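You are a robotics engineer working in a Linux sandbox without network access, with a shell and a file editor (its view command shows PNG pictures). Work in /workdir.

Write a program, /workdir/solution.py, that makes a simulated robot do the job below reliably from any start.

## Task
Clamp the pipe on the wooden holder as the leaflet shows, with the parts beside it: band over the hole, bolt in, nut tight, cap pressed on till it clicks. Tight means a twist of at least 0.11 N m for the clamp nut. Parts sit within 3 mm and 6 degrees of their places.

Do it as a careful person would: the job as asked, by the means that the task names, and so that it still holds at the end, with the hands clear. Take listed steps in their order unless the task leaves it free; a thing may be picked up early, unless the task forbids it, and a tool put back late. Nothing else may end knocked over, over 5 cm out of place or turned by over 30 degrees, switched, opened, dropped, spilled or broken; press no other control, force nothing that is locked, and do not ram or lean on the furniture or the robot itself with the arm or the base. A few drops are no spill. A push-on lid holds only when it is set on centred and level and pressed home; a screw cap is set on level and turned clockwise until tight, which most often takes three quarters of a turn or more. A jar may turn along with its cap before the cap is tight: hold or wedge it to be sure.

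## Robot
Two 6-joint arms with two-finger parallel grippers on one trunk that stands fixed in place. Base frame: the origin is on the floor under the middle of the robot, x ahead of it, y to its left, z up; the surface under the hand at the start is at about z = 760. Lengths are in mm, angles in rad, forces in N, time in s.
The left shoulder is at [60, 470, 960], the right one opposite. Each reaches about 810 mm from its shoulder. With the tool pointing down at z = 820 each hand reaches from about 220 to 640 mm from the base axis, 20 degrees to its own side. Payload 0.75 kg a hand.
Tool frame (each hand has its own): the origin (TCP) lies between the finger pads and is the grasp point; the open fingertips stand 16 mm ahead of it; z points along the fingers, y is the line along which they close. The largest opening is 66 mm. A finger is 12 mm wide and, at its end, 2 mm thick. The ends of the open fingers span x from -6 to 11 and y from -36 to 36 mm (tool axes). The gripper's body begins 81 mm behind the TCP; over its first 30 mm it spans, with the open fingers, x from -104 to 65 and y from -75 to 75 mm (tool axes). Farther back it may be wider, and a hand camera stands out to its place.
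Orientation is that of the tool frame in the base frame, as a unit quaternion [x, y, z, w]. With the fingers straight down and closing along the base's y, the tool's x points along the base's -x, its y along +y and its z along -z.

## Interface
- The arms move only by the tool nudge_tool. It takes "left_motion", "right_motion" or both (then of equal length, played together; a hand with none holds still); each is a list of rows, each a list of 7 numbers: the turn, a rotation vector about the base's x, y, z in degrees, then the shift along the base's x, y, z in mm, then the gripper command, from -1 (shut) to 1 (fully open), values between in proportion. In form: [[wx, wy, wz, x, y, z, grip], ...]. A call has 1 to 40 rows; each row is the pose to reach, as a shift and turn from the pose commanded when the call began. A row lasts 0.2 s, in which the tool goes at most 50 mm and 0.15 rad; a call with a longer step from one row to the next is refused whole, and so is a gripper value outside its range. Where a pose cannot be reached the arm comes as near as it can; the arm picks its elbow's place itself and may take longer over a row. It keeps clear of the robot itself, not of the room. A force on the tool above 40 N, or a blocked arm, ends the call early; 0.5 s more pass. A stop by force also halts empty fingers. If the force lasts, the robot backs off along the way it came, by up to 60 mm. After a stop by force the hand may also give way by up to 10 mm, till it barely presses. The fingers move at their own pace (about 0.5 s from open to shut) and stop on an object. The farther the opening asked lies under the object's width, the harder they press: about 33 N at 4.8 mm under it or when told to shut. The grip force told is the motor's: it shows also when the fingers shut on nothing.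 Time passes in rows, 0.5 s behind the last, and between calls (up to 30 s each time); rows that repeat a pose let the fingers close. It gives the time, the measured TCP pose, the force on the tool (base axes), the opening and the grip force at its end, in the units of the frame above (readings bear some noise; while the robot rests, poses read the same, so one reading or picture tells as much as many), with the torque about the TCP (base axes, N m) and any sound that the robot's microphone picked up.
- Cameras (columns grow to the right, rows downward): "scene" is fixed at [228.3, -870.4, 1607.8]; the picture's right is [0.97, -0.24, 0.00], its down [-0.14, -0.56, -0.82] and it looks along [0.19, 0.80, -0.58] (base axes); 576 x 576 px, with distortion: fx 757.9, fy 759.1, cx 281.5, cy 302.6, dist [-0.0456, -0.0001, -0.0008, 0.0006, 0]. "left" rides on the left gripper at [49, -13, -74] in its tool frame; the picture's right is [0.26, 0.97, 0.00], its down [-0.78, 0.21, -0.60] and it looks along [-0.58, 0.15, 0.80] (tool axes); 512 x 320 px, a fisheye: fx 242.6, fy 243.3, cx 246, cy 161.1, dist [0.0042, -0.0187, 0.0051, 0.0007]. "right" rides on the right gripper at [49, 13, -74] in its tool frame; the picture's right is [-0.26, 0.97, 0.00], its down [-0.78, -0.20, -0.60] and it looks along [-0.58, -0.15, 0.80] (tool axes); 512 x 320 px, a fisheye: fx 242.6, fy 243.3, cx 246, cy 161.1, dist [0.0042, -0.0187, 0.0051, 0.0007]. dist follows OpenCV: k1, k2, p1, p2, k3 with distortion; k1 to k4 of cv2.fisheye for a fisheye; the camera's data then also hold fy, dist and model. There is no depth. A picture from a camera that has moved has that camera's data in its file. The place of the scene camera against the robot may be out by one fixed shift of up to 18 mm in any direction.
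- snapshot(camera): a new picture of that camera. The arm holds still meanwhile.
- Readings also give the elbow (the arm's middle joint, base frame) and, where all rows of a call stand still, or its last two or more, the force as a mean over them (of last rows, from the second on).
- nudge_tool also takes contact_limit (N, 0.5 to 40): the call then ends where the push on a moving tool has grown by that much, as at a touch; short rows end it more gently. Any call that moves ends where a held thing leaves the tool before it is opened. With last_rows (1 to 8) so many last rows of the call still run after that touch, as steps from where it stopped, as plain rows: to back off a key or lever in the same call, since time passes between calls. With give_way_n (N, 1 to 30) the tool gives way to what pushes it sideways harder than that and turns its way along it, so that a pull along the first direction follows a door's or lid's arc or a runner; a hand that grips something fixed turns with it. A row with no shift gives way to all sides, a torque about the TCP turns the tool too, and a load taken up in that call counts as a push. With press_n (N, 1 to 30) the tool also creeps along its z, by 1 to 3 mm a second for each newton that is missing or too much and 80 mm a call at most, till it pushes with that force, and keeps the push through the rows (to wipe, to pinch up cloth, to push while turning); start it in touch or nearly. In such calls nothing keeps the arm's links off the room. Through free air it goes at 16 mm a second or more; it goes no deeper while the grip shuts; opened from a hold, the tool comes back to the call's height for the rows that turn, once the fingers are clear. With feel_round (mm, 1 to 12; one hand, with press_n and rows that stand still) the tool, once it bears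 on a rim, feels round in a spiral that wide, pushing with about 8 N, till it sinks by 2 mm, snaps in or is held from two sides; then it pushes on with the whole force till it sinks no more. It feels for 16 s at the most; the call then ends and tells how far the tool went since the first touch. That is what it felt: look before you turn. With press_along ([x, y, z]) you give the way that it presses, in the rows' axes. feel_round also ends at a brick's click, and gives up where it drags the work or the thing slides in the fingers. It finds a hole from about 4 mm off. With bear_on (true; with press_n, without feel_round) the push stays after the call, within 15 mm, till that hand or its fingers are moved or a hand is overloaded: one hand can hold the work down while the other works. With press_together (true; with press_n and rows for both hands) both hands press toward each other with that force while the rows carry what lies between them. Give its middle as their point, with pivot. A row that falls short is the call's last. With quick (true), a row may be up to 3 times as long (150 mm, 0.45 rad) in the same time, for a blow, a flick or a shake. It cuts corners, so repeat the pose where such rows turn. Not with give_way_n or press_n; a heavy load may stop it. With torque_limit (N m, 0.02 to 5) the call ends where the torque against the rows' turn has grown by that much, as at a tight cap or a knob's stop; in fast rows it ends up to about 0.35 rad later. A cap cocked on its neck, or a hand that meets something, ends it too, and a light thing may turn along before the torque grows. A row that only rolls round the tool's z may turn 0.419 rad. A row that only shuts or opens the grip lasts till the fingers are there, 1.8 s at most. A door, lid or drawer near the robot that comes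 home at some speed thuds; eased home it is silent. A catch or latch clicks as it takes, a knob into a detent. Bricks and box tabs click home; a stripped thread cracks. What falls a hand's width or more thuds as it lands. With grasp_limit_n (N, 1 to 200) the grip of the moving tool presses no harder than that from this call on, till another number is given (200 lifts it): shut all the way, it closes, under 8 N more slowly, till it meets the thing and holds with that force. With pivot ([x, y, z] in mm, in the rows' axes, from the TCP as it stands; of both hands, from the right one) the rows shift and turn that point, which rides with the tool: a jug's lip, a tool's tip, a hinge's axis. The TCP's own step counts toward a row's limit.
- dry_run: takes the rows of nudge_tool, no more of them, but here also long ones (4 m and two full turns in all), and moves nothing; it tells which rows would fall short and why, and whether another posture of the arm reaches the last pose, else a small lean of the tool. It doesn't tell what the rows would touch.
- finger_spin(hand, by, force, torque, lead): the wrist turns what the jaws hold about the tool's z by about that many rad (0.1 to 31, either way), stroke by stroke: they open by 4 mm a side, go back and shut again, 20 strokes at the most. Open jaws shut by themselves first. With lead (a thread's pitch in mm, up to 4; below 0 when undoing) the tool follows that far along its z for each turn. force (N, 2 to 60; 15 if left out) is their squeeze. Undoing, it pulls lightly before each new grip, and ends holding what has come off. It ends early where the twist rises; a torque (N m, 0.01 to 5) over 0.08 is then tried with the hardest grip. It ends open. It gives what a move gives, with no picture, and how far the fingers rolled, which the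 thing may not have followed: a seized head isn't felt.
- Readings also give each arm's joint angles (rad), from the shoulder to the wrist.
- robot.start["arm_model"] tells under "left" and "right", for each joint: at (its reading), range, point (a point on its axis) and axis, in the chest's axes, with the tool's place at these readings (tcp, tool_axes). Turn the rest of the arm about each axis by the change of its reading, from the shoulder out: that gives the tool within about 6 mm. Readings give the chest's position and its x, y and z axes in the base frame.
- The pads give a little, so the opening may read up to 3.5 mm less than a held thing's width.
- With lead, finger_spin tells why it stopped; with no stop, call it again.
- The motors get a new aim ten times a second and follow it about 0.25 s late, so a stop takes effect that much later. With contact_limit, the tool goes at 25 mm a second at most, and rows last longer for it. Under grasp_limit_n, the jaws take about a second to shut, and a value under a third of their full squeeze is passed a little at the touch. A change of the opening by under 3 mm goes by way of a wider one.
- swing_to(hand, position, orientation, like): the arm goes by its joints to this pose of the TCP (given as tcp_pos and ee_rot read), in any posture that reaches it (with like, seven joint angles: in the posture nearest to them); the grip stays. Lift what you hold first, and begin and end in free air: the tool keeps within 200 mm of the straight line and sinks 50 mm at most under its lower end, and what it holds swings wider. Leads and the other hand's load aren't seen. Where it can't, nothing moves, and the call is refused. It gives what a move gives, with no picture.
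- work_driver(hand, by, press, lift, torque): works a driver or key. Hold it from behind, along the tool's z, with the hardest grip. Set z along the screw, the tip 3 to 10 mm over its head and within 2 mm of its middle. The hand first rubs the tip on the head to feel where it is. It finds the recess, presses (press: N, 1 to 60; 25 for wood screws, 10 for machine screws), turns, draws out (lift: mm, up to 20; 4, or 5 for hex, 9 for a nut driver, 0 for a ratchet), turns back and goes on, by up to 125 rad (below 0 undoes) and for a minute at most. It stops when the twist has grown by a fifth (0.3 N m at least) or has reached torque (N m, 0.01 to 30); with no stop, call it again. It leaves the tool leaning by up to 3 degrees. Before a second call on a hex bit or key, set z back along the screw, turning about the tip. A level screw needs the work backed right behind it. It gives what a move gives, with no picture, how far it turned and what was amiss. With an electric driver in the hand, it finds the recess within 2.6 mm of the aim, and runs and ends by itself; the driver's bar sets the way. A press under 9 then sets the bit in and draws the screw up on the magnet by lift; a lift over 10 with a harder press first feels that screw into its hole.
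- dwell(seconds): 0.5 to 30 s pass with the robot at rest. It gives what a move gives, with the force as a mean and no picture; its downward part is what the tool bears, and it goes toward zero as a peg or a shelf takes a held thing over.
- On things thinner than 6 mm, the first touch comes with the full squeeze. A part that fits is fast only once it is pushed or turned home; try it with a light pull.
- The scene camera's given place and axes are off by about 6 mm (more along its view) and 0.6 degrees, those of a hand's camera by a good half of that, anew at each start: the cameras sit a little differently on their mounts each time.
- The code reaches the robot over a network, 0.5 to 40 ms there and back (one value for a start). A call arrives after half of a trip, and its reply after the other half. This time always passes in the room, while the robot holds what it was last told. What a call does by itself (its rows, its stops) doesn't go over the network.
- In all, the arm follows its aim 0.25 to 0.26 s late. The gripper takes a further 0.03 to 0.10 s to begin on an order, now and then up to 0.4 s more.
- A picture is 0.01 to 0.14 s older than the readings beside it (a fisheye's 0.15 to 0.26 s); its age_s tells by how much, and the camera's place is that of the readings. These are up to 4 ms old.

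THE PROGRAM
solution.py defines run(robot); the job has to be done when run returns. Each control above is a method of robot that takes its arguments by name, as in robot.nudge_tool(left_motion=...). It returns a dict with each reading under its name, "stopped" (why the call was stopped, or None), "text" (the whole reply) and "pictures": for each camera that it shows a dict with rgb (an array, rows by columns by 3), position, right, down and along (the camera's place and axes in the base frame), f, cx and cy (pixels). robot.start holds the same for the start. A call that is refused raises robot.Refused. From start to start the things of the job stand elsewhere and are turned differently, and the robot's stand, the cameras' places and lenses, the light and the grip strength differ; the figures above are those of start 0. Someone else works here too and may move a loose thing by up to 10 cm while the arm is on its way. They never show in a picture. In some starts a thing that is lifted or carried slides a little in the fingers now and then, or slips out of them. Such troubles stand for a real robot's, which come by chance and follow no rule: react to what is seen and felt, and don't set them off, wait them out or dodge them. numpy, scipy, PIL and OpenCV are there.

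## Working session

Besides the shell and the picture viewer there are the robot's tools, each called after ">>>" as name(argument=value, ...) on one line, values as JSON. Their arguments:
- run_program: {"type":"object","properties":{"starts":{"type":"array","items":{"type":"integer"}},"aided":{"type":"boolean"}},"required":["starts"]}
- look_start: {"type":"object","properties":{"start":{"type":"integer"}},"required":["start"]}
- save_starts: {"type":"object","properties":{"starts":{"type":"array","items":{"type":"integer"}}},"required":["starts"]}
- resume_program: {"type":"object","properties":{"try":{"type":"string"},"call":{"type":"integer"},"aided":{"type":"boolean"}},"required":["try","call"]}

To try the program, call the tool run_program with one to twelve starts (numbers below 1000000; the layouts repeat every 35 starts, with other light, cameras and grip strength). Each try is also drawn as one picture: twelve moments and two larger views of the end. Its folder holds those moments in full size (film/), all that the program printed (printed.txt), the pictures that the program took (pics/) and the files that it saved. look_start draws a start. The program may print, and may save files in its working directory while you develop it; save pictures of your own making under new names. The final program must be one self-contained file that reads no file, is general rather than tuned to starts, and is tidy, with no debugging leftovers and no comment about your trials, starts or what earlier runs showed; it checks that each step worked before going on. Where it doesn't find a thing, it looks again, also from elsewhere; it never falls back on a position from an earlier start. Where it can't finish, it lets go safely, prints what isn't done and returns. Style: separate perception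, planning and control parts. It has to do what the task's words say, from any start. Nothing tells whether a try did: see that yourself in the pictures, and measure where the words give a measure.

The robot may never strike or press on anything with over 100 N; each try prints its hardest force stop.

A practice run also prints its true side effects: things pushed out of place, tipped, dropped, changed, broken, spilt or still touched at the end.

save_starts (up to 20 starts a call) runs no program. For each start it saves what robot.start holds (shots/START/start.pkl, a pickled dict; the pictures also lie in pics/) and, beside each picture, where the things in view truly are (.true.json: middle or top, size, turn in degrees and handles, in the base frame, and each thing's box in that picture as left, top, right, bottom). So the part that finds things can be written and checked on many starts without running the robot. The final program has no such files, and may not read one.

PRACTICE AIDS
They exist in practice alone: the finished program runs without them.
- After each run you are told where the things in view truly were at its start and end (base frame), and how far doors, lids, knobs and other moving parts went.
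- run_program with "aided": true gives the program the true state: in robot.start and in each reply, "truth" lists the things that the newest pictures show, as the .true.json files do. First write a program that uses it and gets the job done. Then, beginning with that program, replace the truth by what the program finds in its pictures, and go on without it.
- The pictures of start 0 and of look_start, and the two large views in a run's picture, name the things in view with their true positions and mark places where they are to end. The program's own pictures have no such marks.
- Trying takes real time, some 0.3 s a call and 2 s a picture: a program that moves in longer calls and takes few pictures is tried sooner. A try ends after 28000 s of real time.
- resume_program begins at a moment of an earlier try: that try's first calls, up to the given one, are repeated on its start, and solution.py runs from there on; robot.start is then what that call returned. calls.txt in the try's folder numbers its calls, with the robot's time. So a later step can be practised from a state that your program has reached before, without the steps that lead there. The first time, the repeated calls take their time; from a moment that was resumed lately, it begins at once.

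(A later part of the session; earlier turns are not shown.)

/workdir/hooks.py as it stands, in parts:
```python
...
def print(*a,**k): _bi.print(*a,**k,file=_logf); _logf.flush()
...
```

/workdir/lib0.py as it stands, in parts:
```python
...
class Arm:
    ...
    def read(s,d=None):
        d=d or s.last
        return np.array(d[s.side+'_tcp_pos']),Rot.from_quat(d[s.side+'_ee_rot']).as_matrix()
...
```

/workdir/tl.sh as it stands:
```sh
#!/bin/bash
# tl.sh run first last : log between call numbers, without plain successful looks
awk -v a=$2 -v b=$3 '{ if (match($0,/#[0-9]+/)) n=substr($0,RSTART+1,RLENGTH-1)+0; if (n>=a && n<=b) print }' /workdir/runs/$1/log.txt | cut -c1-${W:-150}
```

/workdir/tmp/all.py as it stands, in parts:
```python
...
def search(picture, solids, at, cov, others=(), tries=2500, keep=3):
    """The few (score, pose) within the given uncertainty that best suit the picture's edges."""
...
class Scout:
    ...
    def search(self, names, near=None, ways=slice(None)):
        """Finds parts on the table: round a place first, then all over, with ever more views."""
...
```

```bash
cd /workdir && W=170 ./tl.sh 022_start12 95 150; echo ......; W=170 ./tl.sh 022_start12 180 280
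```

```text
  #95 r band ok 0.35 n175 d2.4/2 (-150.6 -328.1 49.8) r11.1 y-180 E(0.4 -1.4 -2.3) T t9 y181 slip(-2 1 -0 -1 0 -1)
SLIP_ON  #95 t251
  #98 r band ok 0.33 n172 d0.1/2 (0.5 -134.1 63.2) r-1.4 y-0 E(-1.2 -0.4 -1.2) T t13 y1 slip(-2 1 -0 1 -1 -2)
  #100 r band ok 0.38 n174 d0.6/1 (-0.7 -134.9 60.7) r-1.6 y-0 E(-1.4 -1.1 -1.8) T t13 y2 slip(-2 1 -1 1 -2 -2)
  #101 l band ok 0.34 n228 d2.1/3 (0.5 -135.1 61.4) r1.3 y0 E(-0.2 -1.5 -0.3) T t13 y2 slip(-2 1 -1 2 1 -2)
  #102 line r (-1.0 -0.5 -1.8)(-0.2 0.2 0.6) F(-11 -9 0) tip(1.8 -148.3 63.1)
  #103 r band ok 0.39 n176 d0.5/1 (-1.4 -125.4 61.3) r-1.0 y1 E(-0.1 -0.9 -1.0) T t15 y2 slip(-2 1 -1 2 -0 -2)
  #104 l band ok 0.34 n225 d0.5/1 (-1.1 -125.6 61.6) r0.0 y1 E(0.2 -1.1 -0.4) T t15 y2 slip(-2 1 -1 2 1 -2)
  #105 settle r True n1 q2 1.11 (0.5 -0.3 -1.1)(0.4 -0.0 0.5) F(6 3 -1)
  #106 line r (0.8 -1.1 0.8)(-0.4 -0.2 0.2) F(2 2 4) tip(3.8 -124.7 46.9)
  #107 r band ok 0.33 n174 d0.3/1 (-0.2 -102.5 49.4) r-0.2 y0 E(0.1 -0.9 -1.7) T t2 y2 slip(-2 1 -1 2 1 -2)
  #108 l band ok 0.36 n224 d1.0/2 (0.2 -102.8 50.0) r1.3 y0 E(0.5 -1.3 -0.6) T t2 y2 slip(-2 0 -0 2 2 -1)
  #109 nudge_tool: stopped in row 8 (right hand): the force on the tool passed its limit at 40 N (the readings are from after the stop); the commanded pose is now the mea
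  #109 line r (-0.0 -33.6 -3.3)(-1.0 1.8 -0.0) F(6 3 4) tip(2.7 -110.6 42.7)
Setback: the band ran into something.
FREE_HANDS  #109 t298
TAKE_STOCK band #114 t313
  #116 l band ok 0.37 n197 d0.6/0 (-0.1 -89.0 49.3) r5.1 y0 E(1.3 -1.4 0.7) T t5 y0
  #118 l band ok 0.41 n89 d0.6/1 (-0.0 -88.5 49.3) r9.3 y-0 E(1.5 -0.8 1.9) T t5 y0
  #120 l band ok 0.41 n223 d0.6/0 (-0.1 -88.4 49.3) r5.0 y0 E(1.3 -0.8 0.7) T t5 y0
  #120 review {'band': np.True_}
FIT_BAND  #120 t330
  #120 plan band ('right', 22, False)
PICK right band #120 t330
  #124 r band ok 0.41 n208 d0.4/1 (-0.1 -88.3 49.3) r4.7 y0 E(1.2 -0.7 0.6) T t5 y0
  #126 r band ok 0.38 n189 d0.3/0 (-0.1 -88.2 49.3) r4.7 y0 E(1.2 -0.5 0.7) T t5 y0
  #129 r band ok 0.31 n185 d0.1/0 (-0.1 -88.2 49.3) r4.6 y0 E(1.2 -0.5 0.6) T t5 y0
  #133 settle r True n4 q2 1.13 (1.2 -1.7 0.7)(-0.6 -0.6 0.1) F(-0 1 -1)
  #134 step r (1.2 -1.2 -1.4)(0.1 -0.5 0.0) F(-5 -2 1) tip(1.2 -110.6 43.1)
  #138 settle r True n4 q2 1.13 (1.5 -1.0 -0.1)(0.2 -0.7 0.2) F(1 1 -2)
  #139 set_gap r 31.6 f 32.9
  #141 nudge_tool: stopped in row 8 (right hand): the force on the tool passed its limit at 40 N (the readings are from after the stop); the commanded pose is now the mea
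  #141 line r (0.2 -22.0 -0.6)(-1.5 1.6 0.8) F(5 3 2) tip(1.8 -99.2 43.1)
Setback: the band ran into something.
FREE_HANDS  #141 t366
TAKE_STOCK band #146 t378
  #148 l band ok 0.44 n199 d0.5/0 (-0.0 -76.7 49.3) r-29.9 y0 E(0.4 0.0 0.4) T t32 y0
  #150 l band ok 0.47 n125 d0.6/0 (0.0 -77.1 49.3) r-29.7 y0 E(0.4 -0.4 0.4) T t32 y0
......
  #181 l band ok 0.39 n168 d0.8/0 (-0.0 0.5 49.3) r-4.6 y-0 E(1.3 -0.7 0.1) T t5 y0
  #182 r band ok 0.40 n237 d0.1/0 (-0.0 0.5 49.4) r-4.7 y-0 E(1.3 -0.8 0.0) T t5 y0
FIT_BOLT  #182 t460
INSPECT bolt #182 t460
  #185 r bolt ok 0.58 n68 d1.1/42 (-153.7 -200.9 0.3) t0 y-45 E(0.7 -1.2 0.3) T t0 y133
  #187 r bolt ok 0.51 n69 d0.7/4 (-154.1 -200.8 0.3) t0 y-49 E(0.3 -1.1 0.3) T t0 y133
  #189 r bolt ok 0.52 n69 d0.9/1 (-153.8 -201.0 0.3) t0 y-48 E(0.5 -1.2 0.3) T t0 y133
  #189 plan bolt ('right', 0, '(-181 -89 0)')
PICK right bolt #189 t480
  #192 r bolt ok 0.60 n68 d0.9/2 (-154.0 -201.0 0.3) t0 y40 E(0.3 -1.3 0.3) T t0 y133
  #194 r bolt ok 0.59 n68 d0.3/0 (-154.0 -201.1 0.3) t0 y40 E(0.3 -1.4 0.3) T t0 y133
  #197 r bolt ok 0.53 n68 d0.6/0 (-153.9 -200.9 0.3) t0 y40 E(0.4 -1.2 0.3) T t0 y133
  #198 step r (-0.3 0.1 -0.2)(0.1 0.1 -0.2) F(-1 -2 2) tip(-152.2 -199.2 25.6)
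  #199 set_gap r 7.3 f 33.0
  #201 r bolt ok 0.42 n34 d1.9/2 (-153.1 -199.4 34.0) t2 y40 E(1.0 -1.2 -0.0) T t1 y133 slip(2 0 -0 1 -2 -0)
PUT_DOWN right #201 t496
  #203 r bolt ok 0.46 n34 d0.3/1 (-179.6 -89.0 25.7) t1 y-1 E(1.6 -2.1 -0.3) T t2 y92 slip(2 0 -0 0 -2 -0)
  #204 line r (0.2 0.0 -0.3)(0.3 0.1 -0.4) F(1 2 2) tip(-177.2 -88.6 32.2)
  #205 line r (0.7 -0.3 1.5)(0.0 0.2 -0.4) F(0 1 8) tip(-176.6 -88.9 24.9)
INSPECT bolt #208 t509
  #211 r bolt ok 0.56 n69 d0.7/1 (-179.2 -87.5 0.3) t0 y1 E(1.1 -1.8 0.3) T t0 y92
  #213 r bolt ok 0.51 n68 d0.9/0 (-179.4 -87.7 0.3) t0 y1 E(0.9 -2.0 0.3) T t0 y92
  #215 r bolt ok 0.54 n69 d0.5/2 (-179.3 -87.8 0.3) t0 y3 E(1.0 -2.1 0.3) T t0 y92
  #215 plan bolt ('left', 9, False)
PICK left bolt #215 t521
  #219 l bolt ok 0.46 n69 d1.3/3 (-179.1 -87.5 0.3) t0 y-90 E(1.2 -1.8 0.3) T t0 y92
  #221 l bolt ok 0.48 n68 d0.8/0 (-179.3 -87.4 0.3) t0 y-90 E(1.1 -1.7 0.3) T t0 y92
  #224 l bolt ok 0.47 n68 d1.0/0 (-179.3 -87.3 0.4) t0 y-90 E(1.0 -1.6 0.4) T t0 y92
  #225 settle l True n1 q2 1.07 (-0.3 1.1 2.0)(0.3 0.1 1.0) F(4 -7 -2)
  #226 step l (0.2 0.5 2.1)(0.2 -0.1 1.2) F(-0 2 2) tip(-177.3 -88.5 28.3)
  #227 settle l True n1 q2 1.09 (-0.6 0.8 0.0)(-0.0 -0.1 0.7) F(4 -8 -0)
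  #228 set_gap l 7.6 f 32.7
  #230 l bolt ok 0.46 n35 d0.5/2 (-178.3 -85.7 37.5) t2 y-89 E(2.3 -1.5 0.4) T t2 y93 slip(-0 0 0 -1 -2 -0)
  #232 l band ok 0.34 n119 d1.1/3 (0.0 0.5 49.3) r-7.5 y0 E(1.5 -0.8 -0.8) T t5 y0
  #232 l bolt ok 0.39 n34 d0.3/0 (-43.0 31.3 82.7) t1 y-89 E(2.4 0.0 -0.3) T t1 y93 slip(-1 0 -0 -1 -2 0)
SHOVE_BAND  #234 t565
  #235 line l (0.5 1.4 0.8)(0.2 -0.0 0.8) F(1 -1 3) tip(-40.3 28.4 70.7)
  #236 l band ok 0.25 n65 d0.2/0 (0.0 0.5 49.3) r-4.8 y0 E(1.4 -0.8 0.0) T t5 y0
  #237 r band ok 0.35 n243 d0.2/0 (0.0 0.4 49.4) r-4.9 y-0 E(1.4 -0.9 -0.0) T t5 y0
  #236 l bolt ok 0.41 n34 d0.5/1 (-40.5 30.4 46.3) t1 y-89 E(1.7 -0.1 -0.7) T t1 y93 slip(-1 0 0 -1 -1 0)
  #237 r bolt ok 0.36 n55 d0.6/0 (-40.8 30.5 46.7) t1 y-89 E(1.4 0.0 -0.3) T t1 y93 slip(-1 -0 1 -1 -2 0)
  #238 settle l True n1 q2 1.10 (-1.0 1.4 -0.4)(0.3 -0.3 0.9) F(6 -8 -0)
  #239 line l (2.4 4.9 -0.4)(0.3 -0.0 1.5) F(-11 13 0) tip(-38.0 -9.6 66.5)
  #240 l band ok 0.29 n70 d0.2/1 (0.0 -27.6 49.3) r-6.3 y-0 E(1.4 -0.9 -0.4) T t5 y0
  #241 r band ok 0.37 n244 d0.3/0 (-0.0 -27.4 49.4) r-5.8 y-0 E(1.3 -0.7 -0.2) T t5 y0
  #240 l bolt ok 0.29 n32 d0.1/0 (-38.5 -8.1 42.1) t0 y-89 E(1.8 -0.4 0.1) T t1 y94 slip(-1 -0 1 -1 -2 0)
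  #241 r bolt ok 0.34 n49 d0.1/0 (-38.5 -8.0 42.1) t0 y-89 E(1.7 -0.4 0.1) T t1 y94 slip(-1 -0 1 -1 -2 0)
  #242 step l (0.7 2.9 -0.2)(-1.8 -0.1 0.9) F(4 -4 1) tip(-39.6 -17.7 66.8)
  #243 l band ok 0.31 n68 d0.4/1 (-0.1 -36.2 49.3) r-6.4 y0 E(1.3 -0.5 -0.5) T t5 y0
  #244 r band ok 0.33 n241 d0.2/1 (-0.1 -36.0 49.3) r-5.9 y0 E(1.2 -0.3 -0.3) T t5 y0
  #243 l bolt ok 0.34 n33 d0.1/0 (-39.9 -16.9 43.0) t2 y-89 E(1.4 0.3 0.0) T t1 y93 slip(-1 0 1 -1 -2 0)
  #244 r bolt ok 0.35 n51 d0.3/0 (-39.9 -16.9 42.8) t2 y-89 E(1.3 0.3 -0.2) T t1 y93 slip(-1 0 1 -1 -2 0)
  #245 step l (0.9 2.7 -0.1)(-1.9 -0.3 0.9) F(3 -2 -1) tip(-39.5 -18.0 67.1)
  #246 l band ok 0.28 n65 d0.5/2 (-0.0 -36.5 49.3) r-6.6 y0 E(1.4 -0.8 -0.5) T t5 y0
  #247 r band ok 0.35 n242 d0.3/1 (-0.1 -36.2 49.4) r-5.8 y-0 E(1.3 -0.5 -0.3) T t5 y0
  #246 l bolt ok 0.32 n33 d0.1/0 (-39.9 -17.2 42.9) t2 y-89 E(1.4 -0.0 -0.1) T t1 y93 slip(-1 0 1 -1 -2 0)
  #247 r bolt ok 0.33 n52 d0.0/0 (-39.9 -17.2 42.9) t2 y-89 E(1.3 0.0 -0.1) T t1 y93 slip(-1 0 1 -0 -2 0)
  #248 step l (0.8 2.8 0.1)(-1.9 -0.4 1.0) F(2 -2 -1) tip(-39.6 -18.0 67.3)
  #249 l band ok 0.31 n69 d0.2/1 (-0.1 -36.1 49.3) r-6.0 y0 E(1.3 -0.5 -0.4) T t5 y0
  #250 r band ok 0.35 n241 d0.2/0 (-0.1 -36.0 49.3) r-5.6 y0 E(1.2 -0.3 -0.2) T t5 y0
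  #249 l bolt ok 0.32 n33 d0.1/0 (-40.0 -17.2 43.1) t2 y-89 E(2.3 -0.1 0.1) T t1 y93 slip(-1 0 1 -1 -2 0)
  #250 r bolt ok 0.33 n52 d0.2/0 (-40.0 -17.2 43.0) t2 y-89 E(2.1 -0.1 -0.0) T t1 y93 slip(-1 0 0 -0 -1 0)
  #251 step l (0.5 3.0 0.2)(-1.6 -0.5 1.0) F(-4 4 -2) tip(-39.9 -17.9 67.5)
  #252 l band ok 0.33 n63 d0.8/2 (-0.0 -36.8 49.3) r-6.7 y-0 E(1.4 -1.1 -0.6) T t5 y0
  #253 r band ok 0.34 n241 d0.4/1 (-0.1 -36.5 49.4) r-5.6 y-0 E(1.2 -0.8 -0.2) T t5 y0
  #252 l bolt ok 0.31 n33 d0.1/0 (-40.2 -17.1 43.1) t2 y-89 E(2.0 0.1 0.1) T t1 y93 slip(-1 0 0 -0 -2 0)
  #253 r bolt ok 0.35 n52 d0.1/0 (-40.3 -17.0 43.2) t2 y-89 E(1.8 0.2 0.2) T t1 y93 slip(-1 0 1 0 -2 0)
  #254 step l (0.6 2.5 0.6)(-2.0 -0.8 1.0) F(4 -5 -0) tip(-39.7 -18.0 67.9)
  #255 l band ok 0.32 n67 d0.1/2 (-0.0 -36.7 49.3) r-6.5 y0 E(1.4 -1.0 -0.5) T t5 y0
  #256 r band ok 0.36 n241 d0.3/1 (-0.1 -36.4 49.3) r-5.6 y-0 E(1.2 -0.7 -0.2) T t5 y0
  #255 l bolt ok 0.32 n33 d0.1/0 (-40.0 -17.2 43.6) t2 y-89 E(2.2 0.0 -0.4) T t1 y93 slip(-1 0 1 -0 -2 0)
  #256 r bolt ok 0.38 n50 d0.2/0 (-39.9 -17.2 43.4) t2 y-89 E(2.1 -0.0 -0.6) T t1 y93 slip(-1 0 0 0 -2 0)
  #257 step l (0.8 2.5 0.5)(-1.9 -1.0 1.0) F(0 0 -2) tip(-39.6 -18.2 67.9)
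  #258 l band ok 0.32 n67 d0.4/1 (0.0 -36.8 49.3) r-6.2 y0 E(1.4 -1.1 -0.4) T t5 y0
  #259 r band ok 0.35 n241 d0.2/1 (-0.1 -36.6 49.4) r-5.7 y-0 E(1.3 -0.9 -0.2) T t5 y0
  #258 l bolt ok 0.33 n33 d0.0/0 (-39.8 -17.4 43.4) t2 y-89 E(2.2 -0.1 -0.6) T t1 y93 slip(-1 0 0 0 -2 0)
  #259 r bolt ok 0.36 n52 d0.1/0 (-39.8 -17.4 43.4) t2 y-89 E(2.1 -0.1 -0.7) T t1 y93 slip(-1 0 0 0 -2 0)
Setback: the band did not slide.
FREE_HANDS  #259 t624
BACK_OUT  #259 t624
  #261 line l (1.3 1.7 0.5)(0.1 0.1 1.2) F(11 -12 -2) tip(-67.4 -14.7 68.3)
LAY_ASIDE left #261 t629
PUT_DOWN left #261 t629
  #263 l bolt ok 0.51 n34 d0.2/1 (-180.2 61.6 25.7) t1 y-89 E(1.2 -1.7 0.7) T t2 y93 slip(-1 0 0 -0 -1 0)
  #264 line l (0.6 2.0 0.1)(0.4 0.1 0.9) F(1 -2 3) tip(-178.6 61.6 31.9)
  #265 line l (0.2 0.8 2.3)(-0.0 -0.2 0.8) F(-3 4 8) tip(-178.4 62.4 25.1)
  #266 line l (1.2 0.2 2.4)(-0.1 -0.2 1.1) F(4 -6 0) tip(-177.2 62.6 25.1)
  #267 line l (-0.0 0.0 2.3)(-0.1 -0.0 0.9) F(4 -4 -0) tip(-177.2 62.6 25.1)
TAKE_STOCK bolt #273 t655
  #276 l band ok 0.47 n222 d0.6/2 (0.0 -37.1 49.3) r-8.1 y0 E(1.5 -1.4 -0.9) T t5 y0
  #278 l band ok 0.53 n236 d0.3/1 (0.1 -35.9 49.3) r-6.4 y0 E(1.5 -0.3 -0.5) T t5 y0
  #280 l band ok 0.39 n208 d0.5/1 (-0.1 -36.7 49.3) r-6.3 y0 E(1.3 -1.0 -0.4) T t5 y0
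  #280 review {'band': np.True_}
FIT_BOLT  #280 t672
INSPECT bolt #280 t672
```

```bash
cd /workdir && W=170 ./tl.sh 022_start11 84 112; echo ......; W=170 ./tl.sh 022_start5 52 70; echo ....; for r in runs/02[012]_start*; do echo $r; awk '/^SLIP_ON/{f=1} /^LEAVE|Setback/{if(f) exit} f && /line/' $r/log.txt | cut -c1-110; done
```

```text
  #84 r band ok 0.34 n215 d0.3/1 (-1.5 -104.0 49.3) r-0.5 y-0 E(-0.2 -0.1 0.2) T t2 y-1 slip(-1 0 -0 1 -1 2)
  #85 line l (-1.2 -6.2 1.3)(-0.1 -0.4 -0.3) F(13 -9 -5) tip(-0.2 -38.2 43.7)
  #86 l band ok 0.34 n138 d0.2/0 (-1.3 -61.1 50.6) r1.5 y-0 E(0.0 -0.3 -0.0) T t3 y-1 slip(-1 0 -0 1 -1 2)
  #87 r band ok 0.33 n243 d0.5/1 (-1.4 -61.2 50.2) r1.9 y-1 E(-0.1 -0.3 -0.3) T t3 y-1 slip(-1 0 -1 2 -1 1)
  #88 line l (-1.1 -4.6 0.8)(-0.4 -0.2 -0.4) F(11 -5 -3) tip(-0.0 18.5 43.2)
  #89 l band ok 0.34 n137 d0.2/1 (-1.2 -4.0 50.2) r-0.4 y-0 E(0.1 -0.3 0.1) T t1 y-1 slip(-1 0 -1 1 -1 2)
  #90 r band ok 0.34 n222 d0.1/1 (-1.2 -4.0 50.1) r0.0 y-0 E(0.1 -0.2 0.1) T t1 y-1 slip(-1 0 -1 2 -1 1)
  #91 line l (-1.0 -5.8 0.5)(-0.4 0.0 -0.3) F(11 -6 -4) tip(0.0 20.4 43.0)
  #92 l band ok 0.33 n137 d0.1/1 (-1.0 -2.6 50.2) r-0.2 y-0 E(0.3 0.1 0.2) T t1 y-1 slip(-1 0 -1 1 -1 2)
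  #93 r band ok 0.34 n217 d0.3/1 (-1.1 -2.8 50.0) r-0.1 y-0 E(0.2 -0.0 -0.0) T t1 y-1 slip(-1 0 -1 2 -1 2)
  #94 line l (-0.7 -3.0 0.5)(-0.5 -0.1 -0.3) F(9 -5 -3) tip(0.3 25.4 43.1)
  #95 l band ok 0.34 n137 d0.1/1 (-1.0 2.6 50.2) r-0.3 y-0 E(0.3 0.4 0.2) T t1 y-1 slip(-1 0 -1 1 -1 2)
  #96 r band ok 0.35 n203 d0.4/1 (-1.1 2.5 49.9) r-0.2 y-0 E(0.2 0.3 -0.1) T t1 y-1 slip(-1 0 -1 2 -1 2)
  #97 line l (-0.9 -0.3 0.3)(-0.1 -0.1 -0.2) F(-10 4 2) tip(0.2 26.0 43.0)
  #98 l band ok 0.34 n138 d0.2/1 (-1.0 3.2 50.0) r-0.2 y0 E(0.3 -0.1 -0.0) T t1 y-1 slip(-1 0 -1 1 -1 2)
  #99 r band ok 0.32 n204 d0.1/1 (-1.0 3.1 49.9) r0.1 y-0 E(0.3 -0.1 -0.0) T t1 y-1 slip(-1 0 -1 2 -1 2)
  #100 line l (-0.8 2.3 0.3)(0.0 0.2 0.0) F(-7 4 5) tip(0.2 26.1 42.9)
LEAVE  #100 t290
  #104 l band ok 0.35 n155 d0.5/0 (-0.2 2.9 49.3) r-5.2 y0 E(1.2 -0.4 -0.1) T t5 y0
  #105 r band ok 0.32 n209 d0.1/0 (-0.2 2.8 49.3) r-4.9 y0 E(1.2 -0.5 -0.0) T t5 y0
Setback: the band is not over the hole.
FREE_HANDS  #105 t297
TAKE_STOCK band #107 t310
  #110 l band ok 0.44 n185 d0.2/1 (0.0 2.8 49.3) r-6.1 y0 E(1.4 -0.5 -0.4) T t5 y0
  #112 l band ok 0.44 n205 d0.2/0 (0.0 2.9 49.3) r-5.2 y-0 E(1.4 -0.4 -0.1) T t5 y0
......
  #52 r holder NO 0.67 n16 d0.0/0 
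  #54 find socket 0.57 ('(-81 -29 0)', 'T', '(-82 -28 32)') n17
FIT_BAND  #54 t179
INSPECT band #54 t179
  #56 r band ok 0.37 n238 d2.2/0 (33.3 -161.2 15.6) r-10.9 y-20 E(-0.1 -1.0 -0.6) T t11 y-20
  #56 plan band ('right', 12, False)
PICK right band #56 t185
  #59 r band ok 0.42 n188 d1.2/1 (32.9 -161.3 15.6) r-10.9 y-21 E(-0.5 -1.1 -0.6) T t11 y-20
  #61 r band ok 0.39 n169 d0.8/1 (32.8 -161.2 15.6) r-11.0 y-21 E(-0.6 -1.0 -0.6) T t11 y-20
  #64 r band ok 0.39 n159 d0.4/0 (32.7 -161.2 15.6) r-11.0 y-21 E(-0.6 -1.0 -0.6) T t11 y-20
  #65 step r (-0.8 -0.3 -1.4)(0.1 -0.2 0.5) F(-4 -2 3) tip(24.2 -182.3 9.0)
  #66 set_gap r 31.6 f 23.2
Setback: the band slipped out of the fingers.
FREE_HANDS  #67 t201
TAKE_STOCK band #69 t206
....
runs/020_start0
  #88 line l (-0.6 1.2 -2.1)(0.5 -0.3 -0.6) F(14 -11 -6) tip(-0.7 -106.2 50.5)
  #95 line l (0.3 -1.7 0.1)(-0.5 -0.0 -0.6) F(-7 6 1) tip(-0.0 -83.1 43.0)
  #98 line l (0.1 -1.4 0.1)(0.2 -0.1 -0.4) F(12 -9 -4) tip(-0.0 -36.6 42.8)
  #101 line l (-0.1 0.1 -0.2)(-0.0 0.0 -0.3) F(12 -6 -4) tip(0.1 19.8 42.5)
runs/020_start18
  #99 line r (-0.4 -1.4 -1.5)(-0.4 0.0 0.4) F(-6 -7 -0) tip(1.8 -148.4 63.5)
  #103 line r (0.1 0.4 -0.8)(-0.2 -0.3 0.1) F(2 2 3) tip(2.3 -122.6 46.0)
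  #106 line r (0.1 -4.5 -2.4)(-0.7 0.0 0.1) F(-11 -13 3) tip(2.1 -81.6 44.1)
  #109 line r (0.7 -2.2 -2.6)(-0.4 -0.3 0.0) F(-12 -16 0) tip(1.9 -23.0 43.6)
  #112 line r (-0.1 -2.4 -3.1)(-0.3 -0.1 0.5) F(-11 -14 2) tip(1.4 -19.9 42.0)
runs/020_start27
  #104 line l (0.6 0.2 -2.6)(0.3 -0.2 0.1) F(4 -3 -6) tip(0.1 -106.2 52.0)
  #109 line l (-0.1 -0.3 0.4)(-0.1 -0.1 -0.3) F(-14 9 0) tip(-0.6 -81.2 45.3)
  #112 line l (0.6 0.9 0.9)(0.1 -0.4 -0.6) F(14 -8 -4) tip(-1.0 -34.1 45.7)
  #115 line l (1.0 0.1 0.2)(0.1 -0.3 -0.6) F(12 -5 -4) tip(-0.6 20.1 45.3)
runs/020_start3
  #81 line l (-0.2 0.9 -3.1)(0.6 -0.2 -0.7) F(15 -11 -4) tip(-1.0 -106.1 52.9)
  #86 line l (-0.1 -3.8 -0.2)(-0.5 -0.1 -0.4) F(-11 7 -2) tip(-0.6 -85.5 45.1)
  #89 line l (0.1 -3.3 0.4)(-0.1 -0.4 -0.1) F(16 -12 -5) tip(-0.6 -39.1 45.7)
  #92 line l (-0.2 -0.6 -0.1)(-0.0 -0.0 -0.4) F(13 -7 -5) tip(-0.3 18.8 45.8)
runs/020_start33
  #51 line r (-1.7 -0.8 -0.7)(-0.3 0.2 0.1) F(-8 -6 -0) tip(-2.3 -150.2 60.8)
  #55 line r (1.1 -1.7 0.1)(0.1 0.1 0.1) F(10 6 -4) tip(0.4 -126.0 42.1)
  #58 line r (0.5 -6.3 -0.5)(-0.5 0.6 -0.3) F(-12 -11 4) tip(-0.3 -84.4 41.2)
  #61 line r (-0.2 -6.0 -0.8)(-0.3 0.6 -0.6) F(-12 -11 3) tip(-0.5 -29.2 41.2)
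  #64 line r (-0.0 -6.5 -0.2)(-0.9 0.6 -0.3) F(-8 -8 6) tip(-0.7 -25.4 41.3)
  #67 line r (0.5 -2.6 -0.1)(-0.4 0.4 -0.0) F(-11 -11 2) tip(-0.3 -19.7 41.2)
  #70 line r (0.6 0.6 -0.2)(0.0 -0.0 0.0) F(12 11 -5) tip(-0.2 -19.7 41.1)
  #73 line r (0.5 -0.4 -0.2)(0.1 -0.1 0.2) F(10 9 -4) tip(-0.4 -23.6 40.9)
runs/020_start5
  #73 line r (-0.8 -0.3 -1.2)(-0.1 -0.2 0.5) F(-7 -5 -1) tip(-1.3 -147.0 64.0)
  #77 line r (-0.8 -2.0 0.5)(-0.6 0.1 0.2) F(1 1 1) tip(-1.3 -124.5 46.4)
  #80 line r (-0.2 -0.6 -0.4)(-0.2 -0.4 0.6) F(-9 -9 2) tip(-1.1 -76.3 45.0)
  #83 line r (-0.4 -0.8 -0.7)(-0.1 -0.0 0.4) F(-10 -10 1) tip(-1.3 -22.0 45.2)
runs/021_start11
  #77 line l (-1.8 0.2 -1.5)(-0.0 0.3 -0.0) F(12 -7 -4) tip(0.6 -102.6 50.5)
  #83 line l (-2.0 -4.9 0.2)(-0.1 -0.1 -0.2) F(-9 4 2) tip(0.3 -81.7 43.6)
  #86 line l (-1.5 -9.2 0.4)(-0.5 -0.6 0.0) F(14 -11 -5) tip(-0.1 -39.9 44.2)
  #89 line l (-1.0 -3.9 0.2)(-0.3 0.2 -0.2) F(11 -6 -4) tip(0.4 20.5 43.8)
  #92 line l (-1.0 -2.0 0.3)(-0.1 -0.0 -0.2) F(10 -5 -4) tip(0.2 25.4 43.7)
runs/021_start14
  #53 line l (-1.0 0.3 -1.8)(0.2 0.2 -0.4) F(10 -7 -5) tip(1.3 -103.1 51.2)
  #57 line l (-1.7 -1.1 -0.5)(0.2 0.4 -0.3) F(-10 6 1) tip(0.6 -78.5 44.0)
  #60 line l (-1.6 -1.9 -0.0)(-0.2 -0.2 -0.4) F(10 -7 -3) tip(0.6 -33.0 44.7)
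  #63 line l (-1.0 -2.3 -0.3)(0.1 0.2 -0.3) F(9 -4 -4) tip(1.0 21.4 44.2)
  #66 line l (-0.9 -1.3 -1.0)(-0.1 0.2 -0.3) F(10 -6 -4) tip(0.9 23.7 43.3)
runs/021_start18
  #73 line r (-1.3 -0.9 -2.7)(-0.6 -0.0 0.2) F(-9 -9 0) tip(0.0 -147.4 61.5)
  #77 line r (0.5 -2.7 0.4)(-0.3 -0.3 0.1) F(2 0 2) tip(2.0 -125.2 46.4)
  #80 line r (0.1 -2.9 -0.9)(-0.4 0.1 0.2) F(-9 -10 1) tip(1.4 -79.0 44.4)
  #83 line r (0.0 -4.2 -0.4)(-0.3 -0.3 -0.0) F(-11 -15 2) tip(1.4 -25.2 44.9)
  #86 line r (-0.6 -2.7 -0.3)(-0.5 -0.3 0.3) F(-5 -6 2) tip(0.9 -20.4 44.4)
runs/021_start2
  #52 line r (1.3 -0.3 -0.1)(-0.3 -0.2 -0.2) F(-2 -2 -0) tip(1.8 -147.8 67.2)
  #57 line r (-1.7 0.2 -1.0)(-0.4 -0.3 0.5) F(2 1 3) tip(-1.0 -123.4 47.1)
  #60 line r (-0.6 -0.8 -1.4)(-0.2 -0.1 0.2) F(-13 -9 1) tip(-0.1 -78.2 46.2)
  #63 line r (-1.0 -0.8 -1.0)(-0.2 -0.3 0.2) F(-15 -11 1) tip(-0.6 -23.9 46.8)
runs/021_start25
  #118 line l (-2.4 1.4 -1.6)(0.9 0.1 -0.3) F(-16 8 1) tip(-3.2 -106.1 55.6)
  #128 line l (-0.6 5.2 0.4)(0.4 -0.3 0.3) F(20 -11 -4) tip(-1.4 -77.4 47.7)
  #131 line l (0.2 -0.1 0.8)(0.8 -0.2 -0.2) F(18 -8 -4) tip(-0.8 -36.5 48.0)
  #134 line l (-0.4 1.1 0.4)(0.6 0.1 -0.1) F(15 -6 -3) tip(-1.2 19.6 47.7)
  #137 line l (0.4 3.4 0.3)(0.6 -0.0 -0.0) F(16 -4 -5) tip(-0.9 20.8 47.6)
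  #140 line l (1.2 4.4 0.2)(0.6 -0.1 -0.3) F(15 -3 -4) tip(-0.7 20.7 47.6)
  #143 line l (1.2 5.5 0.3)(1.1 -0.2 -0.3) F(11 -2 -6) tip(-0.8 20.9 47.7)
  #146 line l (1.2 6.4 -0.1)(0.8 0.0 -0.1) F(-9 5 -7) tip(-0.8 20.8 47.7)
runs/021_start4
  #83 line l (-1.0 2.5 -1.3)(0.5 -0.1 -0.2) F(-14 6 1) tip(-1.1 -104.7 52.2)
  #90 line l (0.6 -3.9 1.3)(-0.4 -0.3 -0.4) F(-12 6 3) tip(0.2 -85.3 44.8)
  #93 line l (-1.3 -2.9 1.2)(0.3 -0.3 -0.5) F(18 -7 -4) tip(-1.5 -38.0 44.6)
  #96 line l (-0.8 -5.3 1.2)(-0.0 -0.2 -0.3) F(12 -5 -2) tip(-0.8 14.8 44.6)
  #99 line l (-0.7 -3.7 0.9)(0.3 -0.1 -0.1) F(8 -3 -3) tip(-0.4 19.5 44.4)
runs/022_start11
  #78 line l (-0.3 0.3 -1.5)(0.2 -0.2 -0.5) F(12 -6 -5) tip(1.3 -104.3 49.6)
  #82 line l (-1.7 -3.0 0.2)(-0.3 -0.1 -0.3) F(-7 4 1) tip(0.0 -81.2 42.5)
  #85 line l (-1.2 -6.2 1.3)(-0.1 -0.4 -0.3) F(13 -9 -5) tip(-0.2 -38.2 43.7)
  #88 line l (-1.1 -4.6 0.8)(-0.4 -0.2 -0.4) F(11 -5 -3) tip(-0.0 18.5 43.2)
  #91 line l (-1.0 -5.8 0.5)(-0.4 0.0 -0.3) F(11 -6 -4) tip(0.0 20.4 43.0)
  #94 line l (-0.7 -3.0 0.5)(-0.5 -0.1 -0.3) F(9 -5 -3) tip(0.3 25.4 43.1)
  #97 line l (-0.9 -0.3 0.3)(-0.1 -0.1 -0.2) F(-10 4 2) tip(0.2 26.0 43.0)
  #100 line l (-0.8 2.3 0.3)(0.0 0.2 0.0) F(-7 4 5) tip(0.2 26.1 42.9)
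runs/022_start12
  #102 line r (-1.0 -0.5 -1.8)(-0.2 0.2 0.6) F(-11 -9 0) tip(1.8 -148.3 63.1)
  #106 line r (0.8 -1.1 0.8)(-0.4 -0.2 0.2) F(2 2 4) tip(3.8 -124.7 46.9)
  #109 line r (-0.0 -33.6 -3.3)(-1.0 1.8 -0.0) F(6 3 4) tip(2.7 -110.6 42.7)
runs/022_start2
  #101 line r (0.4 -1.9 -1.9)(-0.3 -0.1 0.0) F(-2 -2 -0) tip(1.0 -149.7 61.5)
  #105 line r (0.5 -0.3 -0.2)(-0.1 0.0 0.3) F(-2 -0 4) tip(1.2 -123.5 44.5)
  #108 line r (0.1 -1.2 -0.8)(-0.2 -0.1 -0.0) F(-12 -8 2) tip(0.2 -77.9 43.7)
  #111 line r (-0.5 -1.1 -1.2)(-0.5 0.2 -0.0) F(-17 -12 1) tip(0.3 -22.8 43.3)
runs/022_start25
runs/022_start34
  #52 line l (-1.4 0.4 -1.4)(0.2 0.1 -0.2) F(9 -6 -3) tip(-1.0 -103.2 53.3)
  #56 line l (-0.6 -0.2 -1.3)(0.4 0.1 -0.1) F(-14 8 -1) tip(-0.4 -78.3 44.5)
  #59 line l (-0.5 -6.0 0.2)(-0.4 -0.5 0.1) F(17 -11 -6) tip(-0.4 -38.1 45.5)
  #62 line l (-0.3 -2.4 0.3)(-0.2 -0.2 0.0) F(13 -5 -5) tip(-0.0 20.4 45.5)
  #65 line l (-0.6 -3.4 -0.4)(-0.1 -0.3 0.3) F(-9 2 -0) tip(-0.3 20.8 44.9)
  #68 line l (-0.9 -4.4 -0.3)(-0.0 -0.2 0.1) F(5 -3 1) tip(-0.6 21.1 44.9)
  #71 line l (-0.8 -5.4 -0.7)(-0.3 -0.2 0.2) F(-7 -1 1) tip(-0.6 21.3 44.7)
runs/022_start5
  #108 line r (0.0 -2.1 -1.7)(-0.2 -0.1 0.4) F(-8 -5 -0) tip(0.1 -150.5 64.0)
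  #112 line r (1.4 -1.6 -0.6)(-0.3 -0.2 0.2) F(0 0 4) tip(1.6 -125.9 45.9)
  #115 line r (-1.1 -19.5 -4.9)(-2.0 1.3 0.6) F(6 5 -1) tip(-0.9 -97.7 40.8)
```

```bash
cd /workdir && cat > tmp/i1.py <<'E'
import glob,re
for name in ('band','bolt','nut','cap'):
    out=[]
    for f in sorted(glob.glob('runs/02*_start*/log.txt')):
        L=open(f).read().split('\n')
        for i,l in enumerate(L):
            if l.startswith('INSPECT '+name):
                s=[];j=i+1
                while j<len(L) and L[j].startswith('  ') :
                    m=re.search(r' %s (ok|NO) ([\d.]+) n(\d+).*?(E\(([^)]*)\))?( T|$)'%name,L[j])
                    if m:
                        e=re.search(r'E\(([^)]*)\)',L[j]); e=max(abs(float(x)) for x in e.group(1).split()) if e else -1
                        s.append((float(m.group(2)),e))
                    j+=1
                if s: out.append(' '.join('%.2f'%a for a,_ in s)+('' if 0<=s[-1][1]<4 else '[E%.0f]'%s[-1][1]))
    print(name,' | '.join(out))
E
python3 tmp/i1.py
```

```text
band 0.39 | 0.47 | 0.42 | 0.39 | 0.41 | 0.42 | 0.44 | 0.45 | 0.35 | 0.43 | 0.53 | 0.41 | 0.38 | 0.37 | 0.47 | 0.45 | 0.44 | 0.39 | 0.43 | 0.39 | 0.40 | 0.35 | 0.35 | 0.42 | 0.41 | 0.41 | 0.36 | 0.49 | 0.37 | 0.38
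bolt 0.55 0.56 0.44 | 0.06[E81] | 0.51 0.47 0.44 | 0.06[E328] | 0.06[E327] | 0.09[E162] | 0.50 0.51 0.48 | 0.24[E136] | 0.18[E349] | 0.14[E199] | 0.19[E348] | 0.18[E348] | 0.56 0.58 0.53 | 0.54 0.55 0.51 | 0.53 0.61 0.45 | 0.47 0.57 0.44 | 0.51 0.50 0.42 | 0.51 0.54 0.45 | 0.06[E65] | 0.54 0.52 0.46 | 0.11[E80] | 0.47 0.54 0.41 | 0.49 0.52 0.49 | 0.46 0.52 0.44 | 0.52 0.50 0.42 | 0.58 0.51 0.52 | 0.56 0.51 0.54 | 0.52 0.54 0.48 | 0.51 0.47 0.37 | 0.52 0.47 0.36 | 0.53 0.43 0.36 | 0.53 0.45 0.36 | 0.51 0.42 0.36 | 0.52 0.42 0.38 | 0.50 0.51 0.47 | 0.51 0.49 0.47 | 0.44 0.56 0.44
nut 0.47 0.52 | 0.40 0.47 | 0.51 0.50 | 0.55 0.43 | 0.08[E69] | 0.43 0.52 | 0.10[E46] | 0.43 0.47 | 0.53 0.57 | 0.53 0.44 | 0.51 0.49 | 0.16[E359] | 0.49 0.44 | 0.49 0.53 | 0.46 0.50 | 0.59 0.49 | 0.53 0.45 | 0.13[E325] | 0.15[E326] | 0.13[E326] | 0.54 0.46 | 0.44 0.49 | 0.57 0.45
cap 0.50 | 0.51 | 0.56 | 0.53 | 0.51 | 0.51 | 0.52 | 0.44 | 0.56 | 0.52 | 0.49 | 0.51 | 0.51 | 0.55 | 0.39 | 0.56 | 0.43 | 0.53
```

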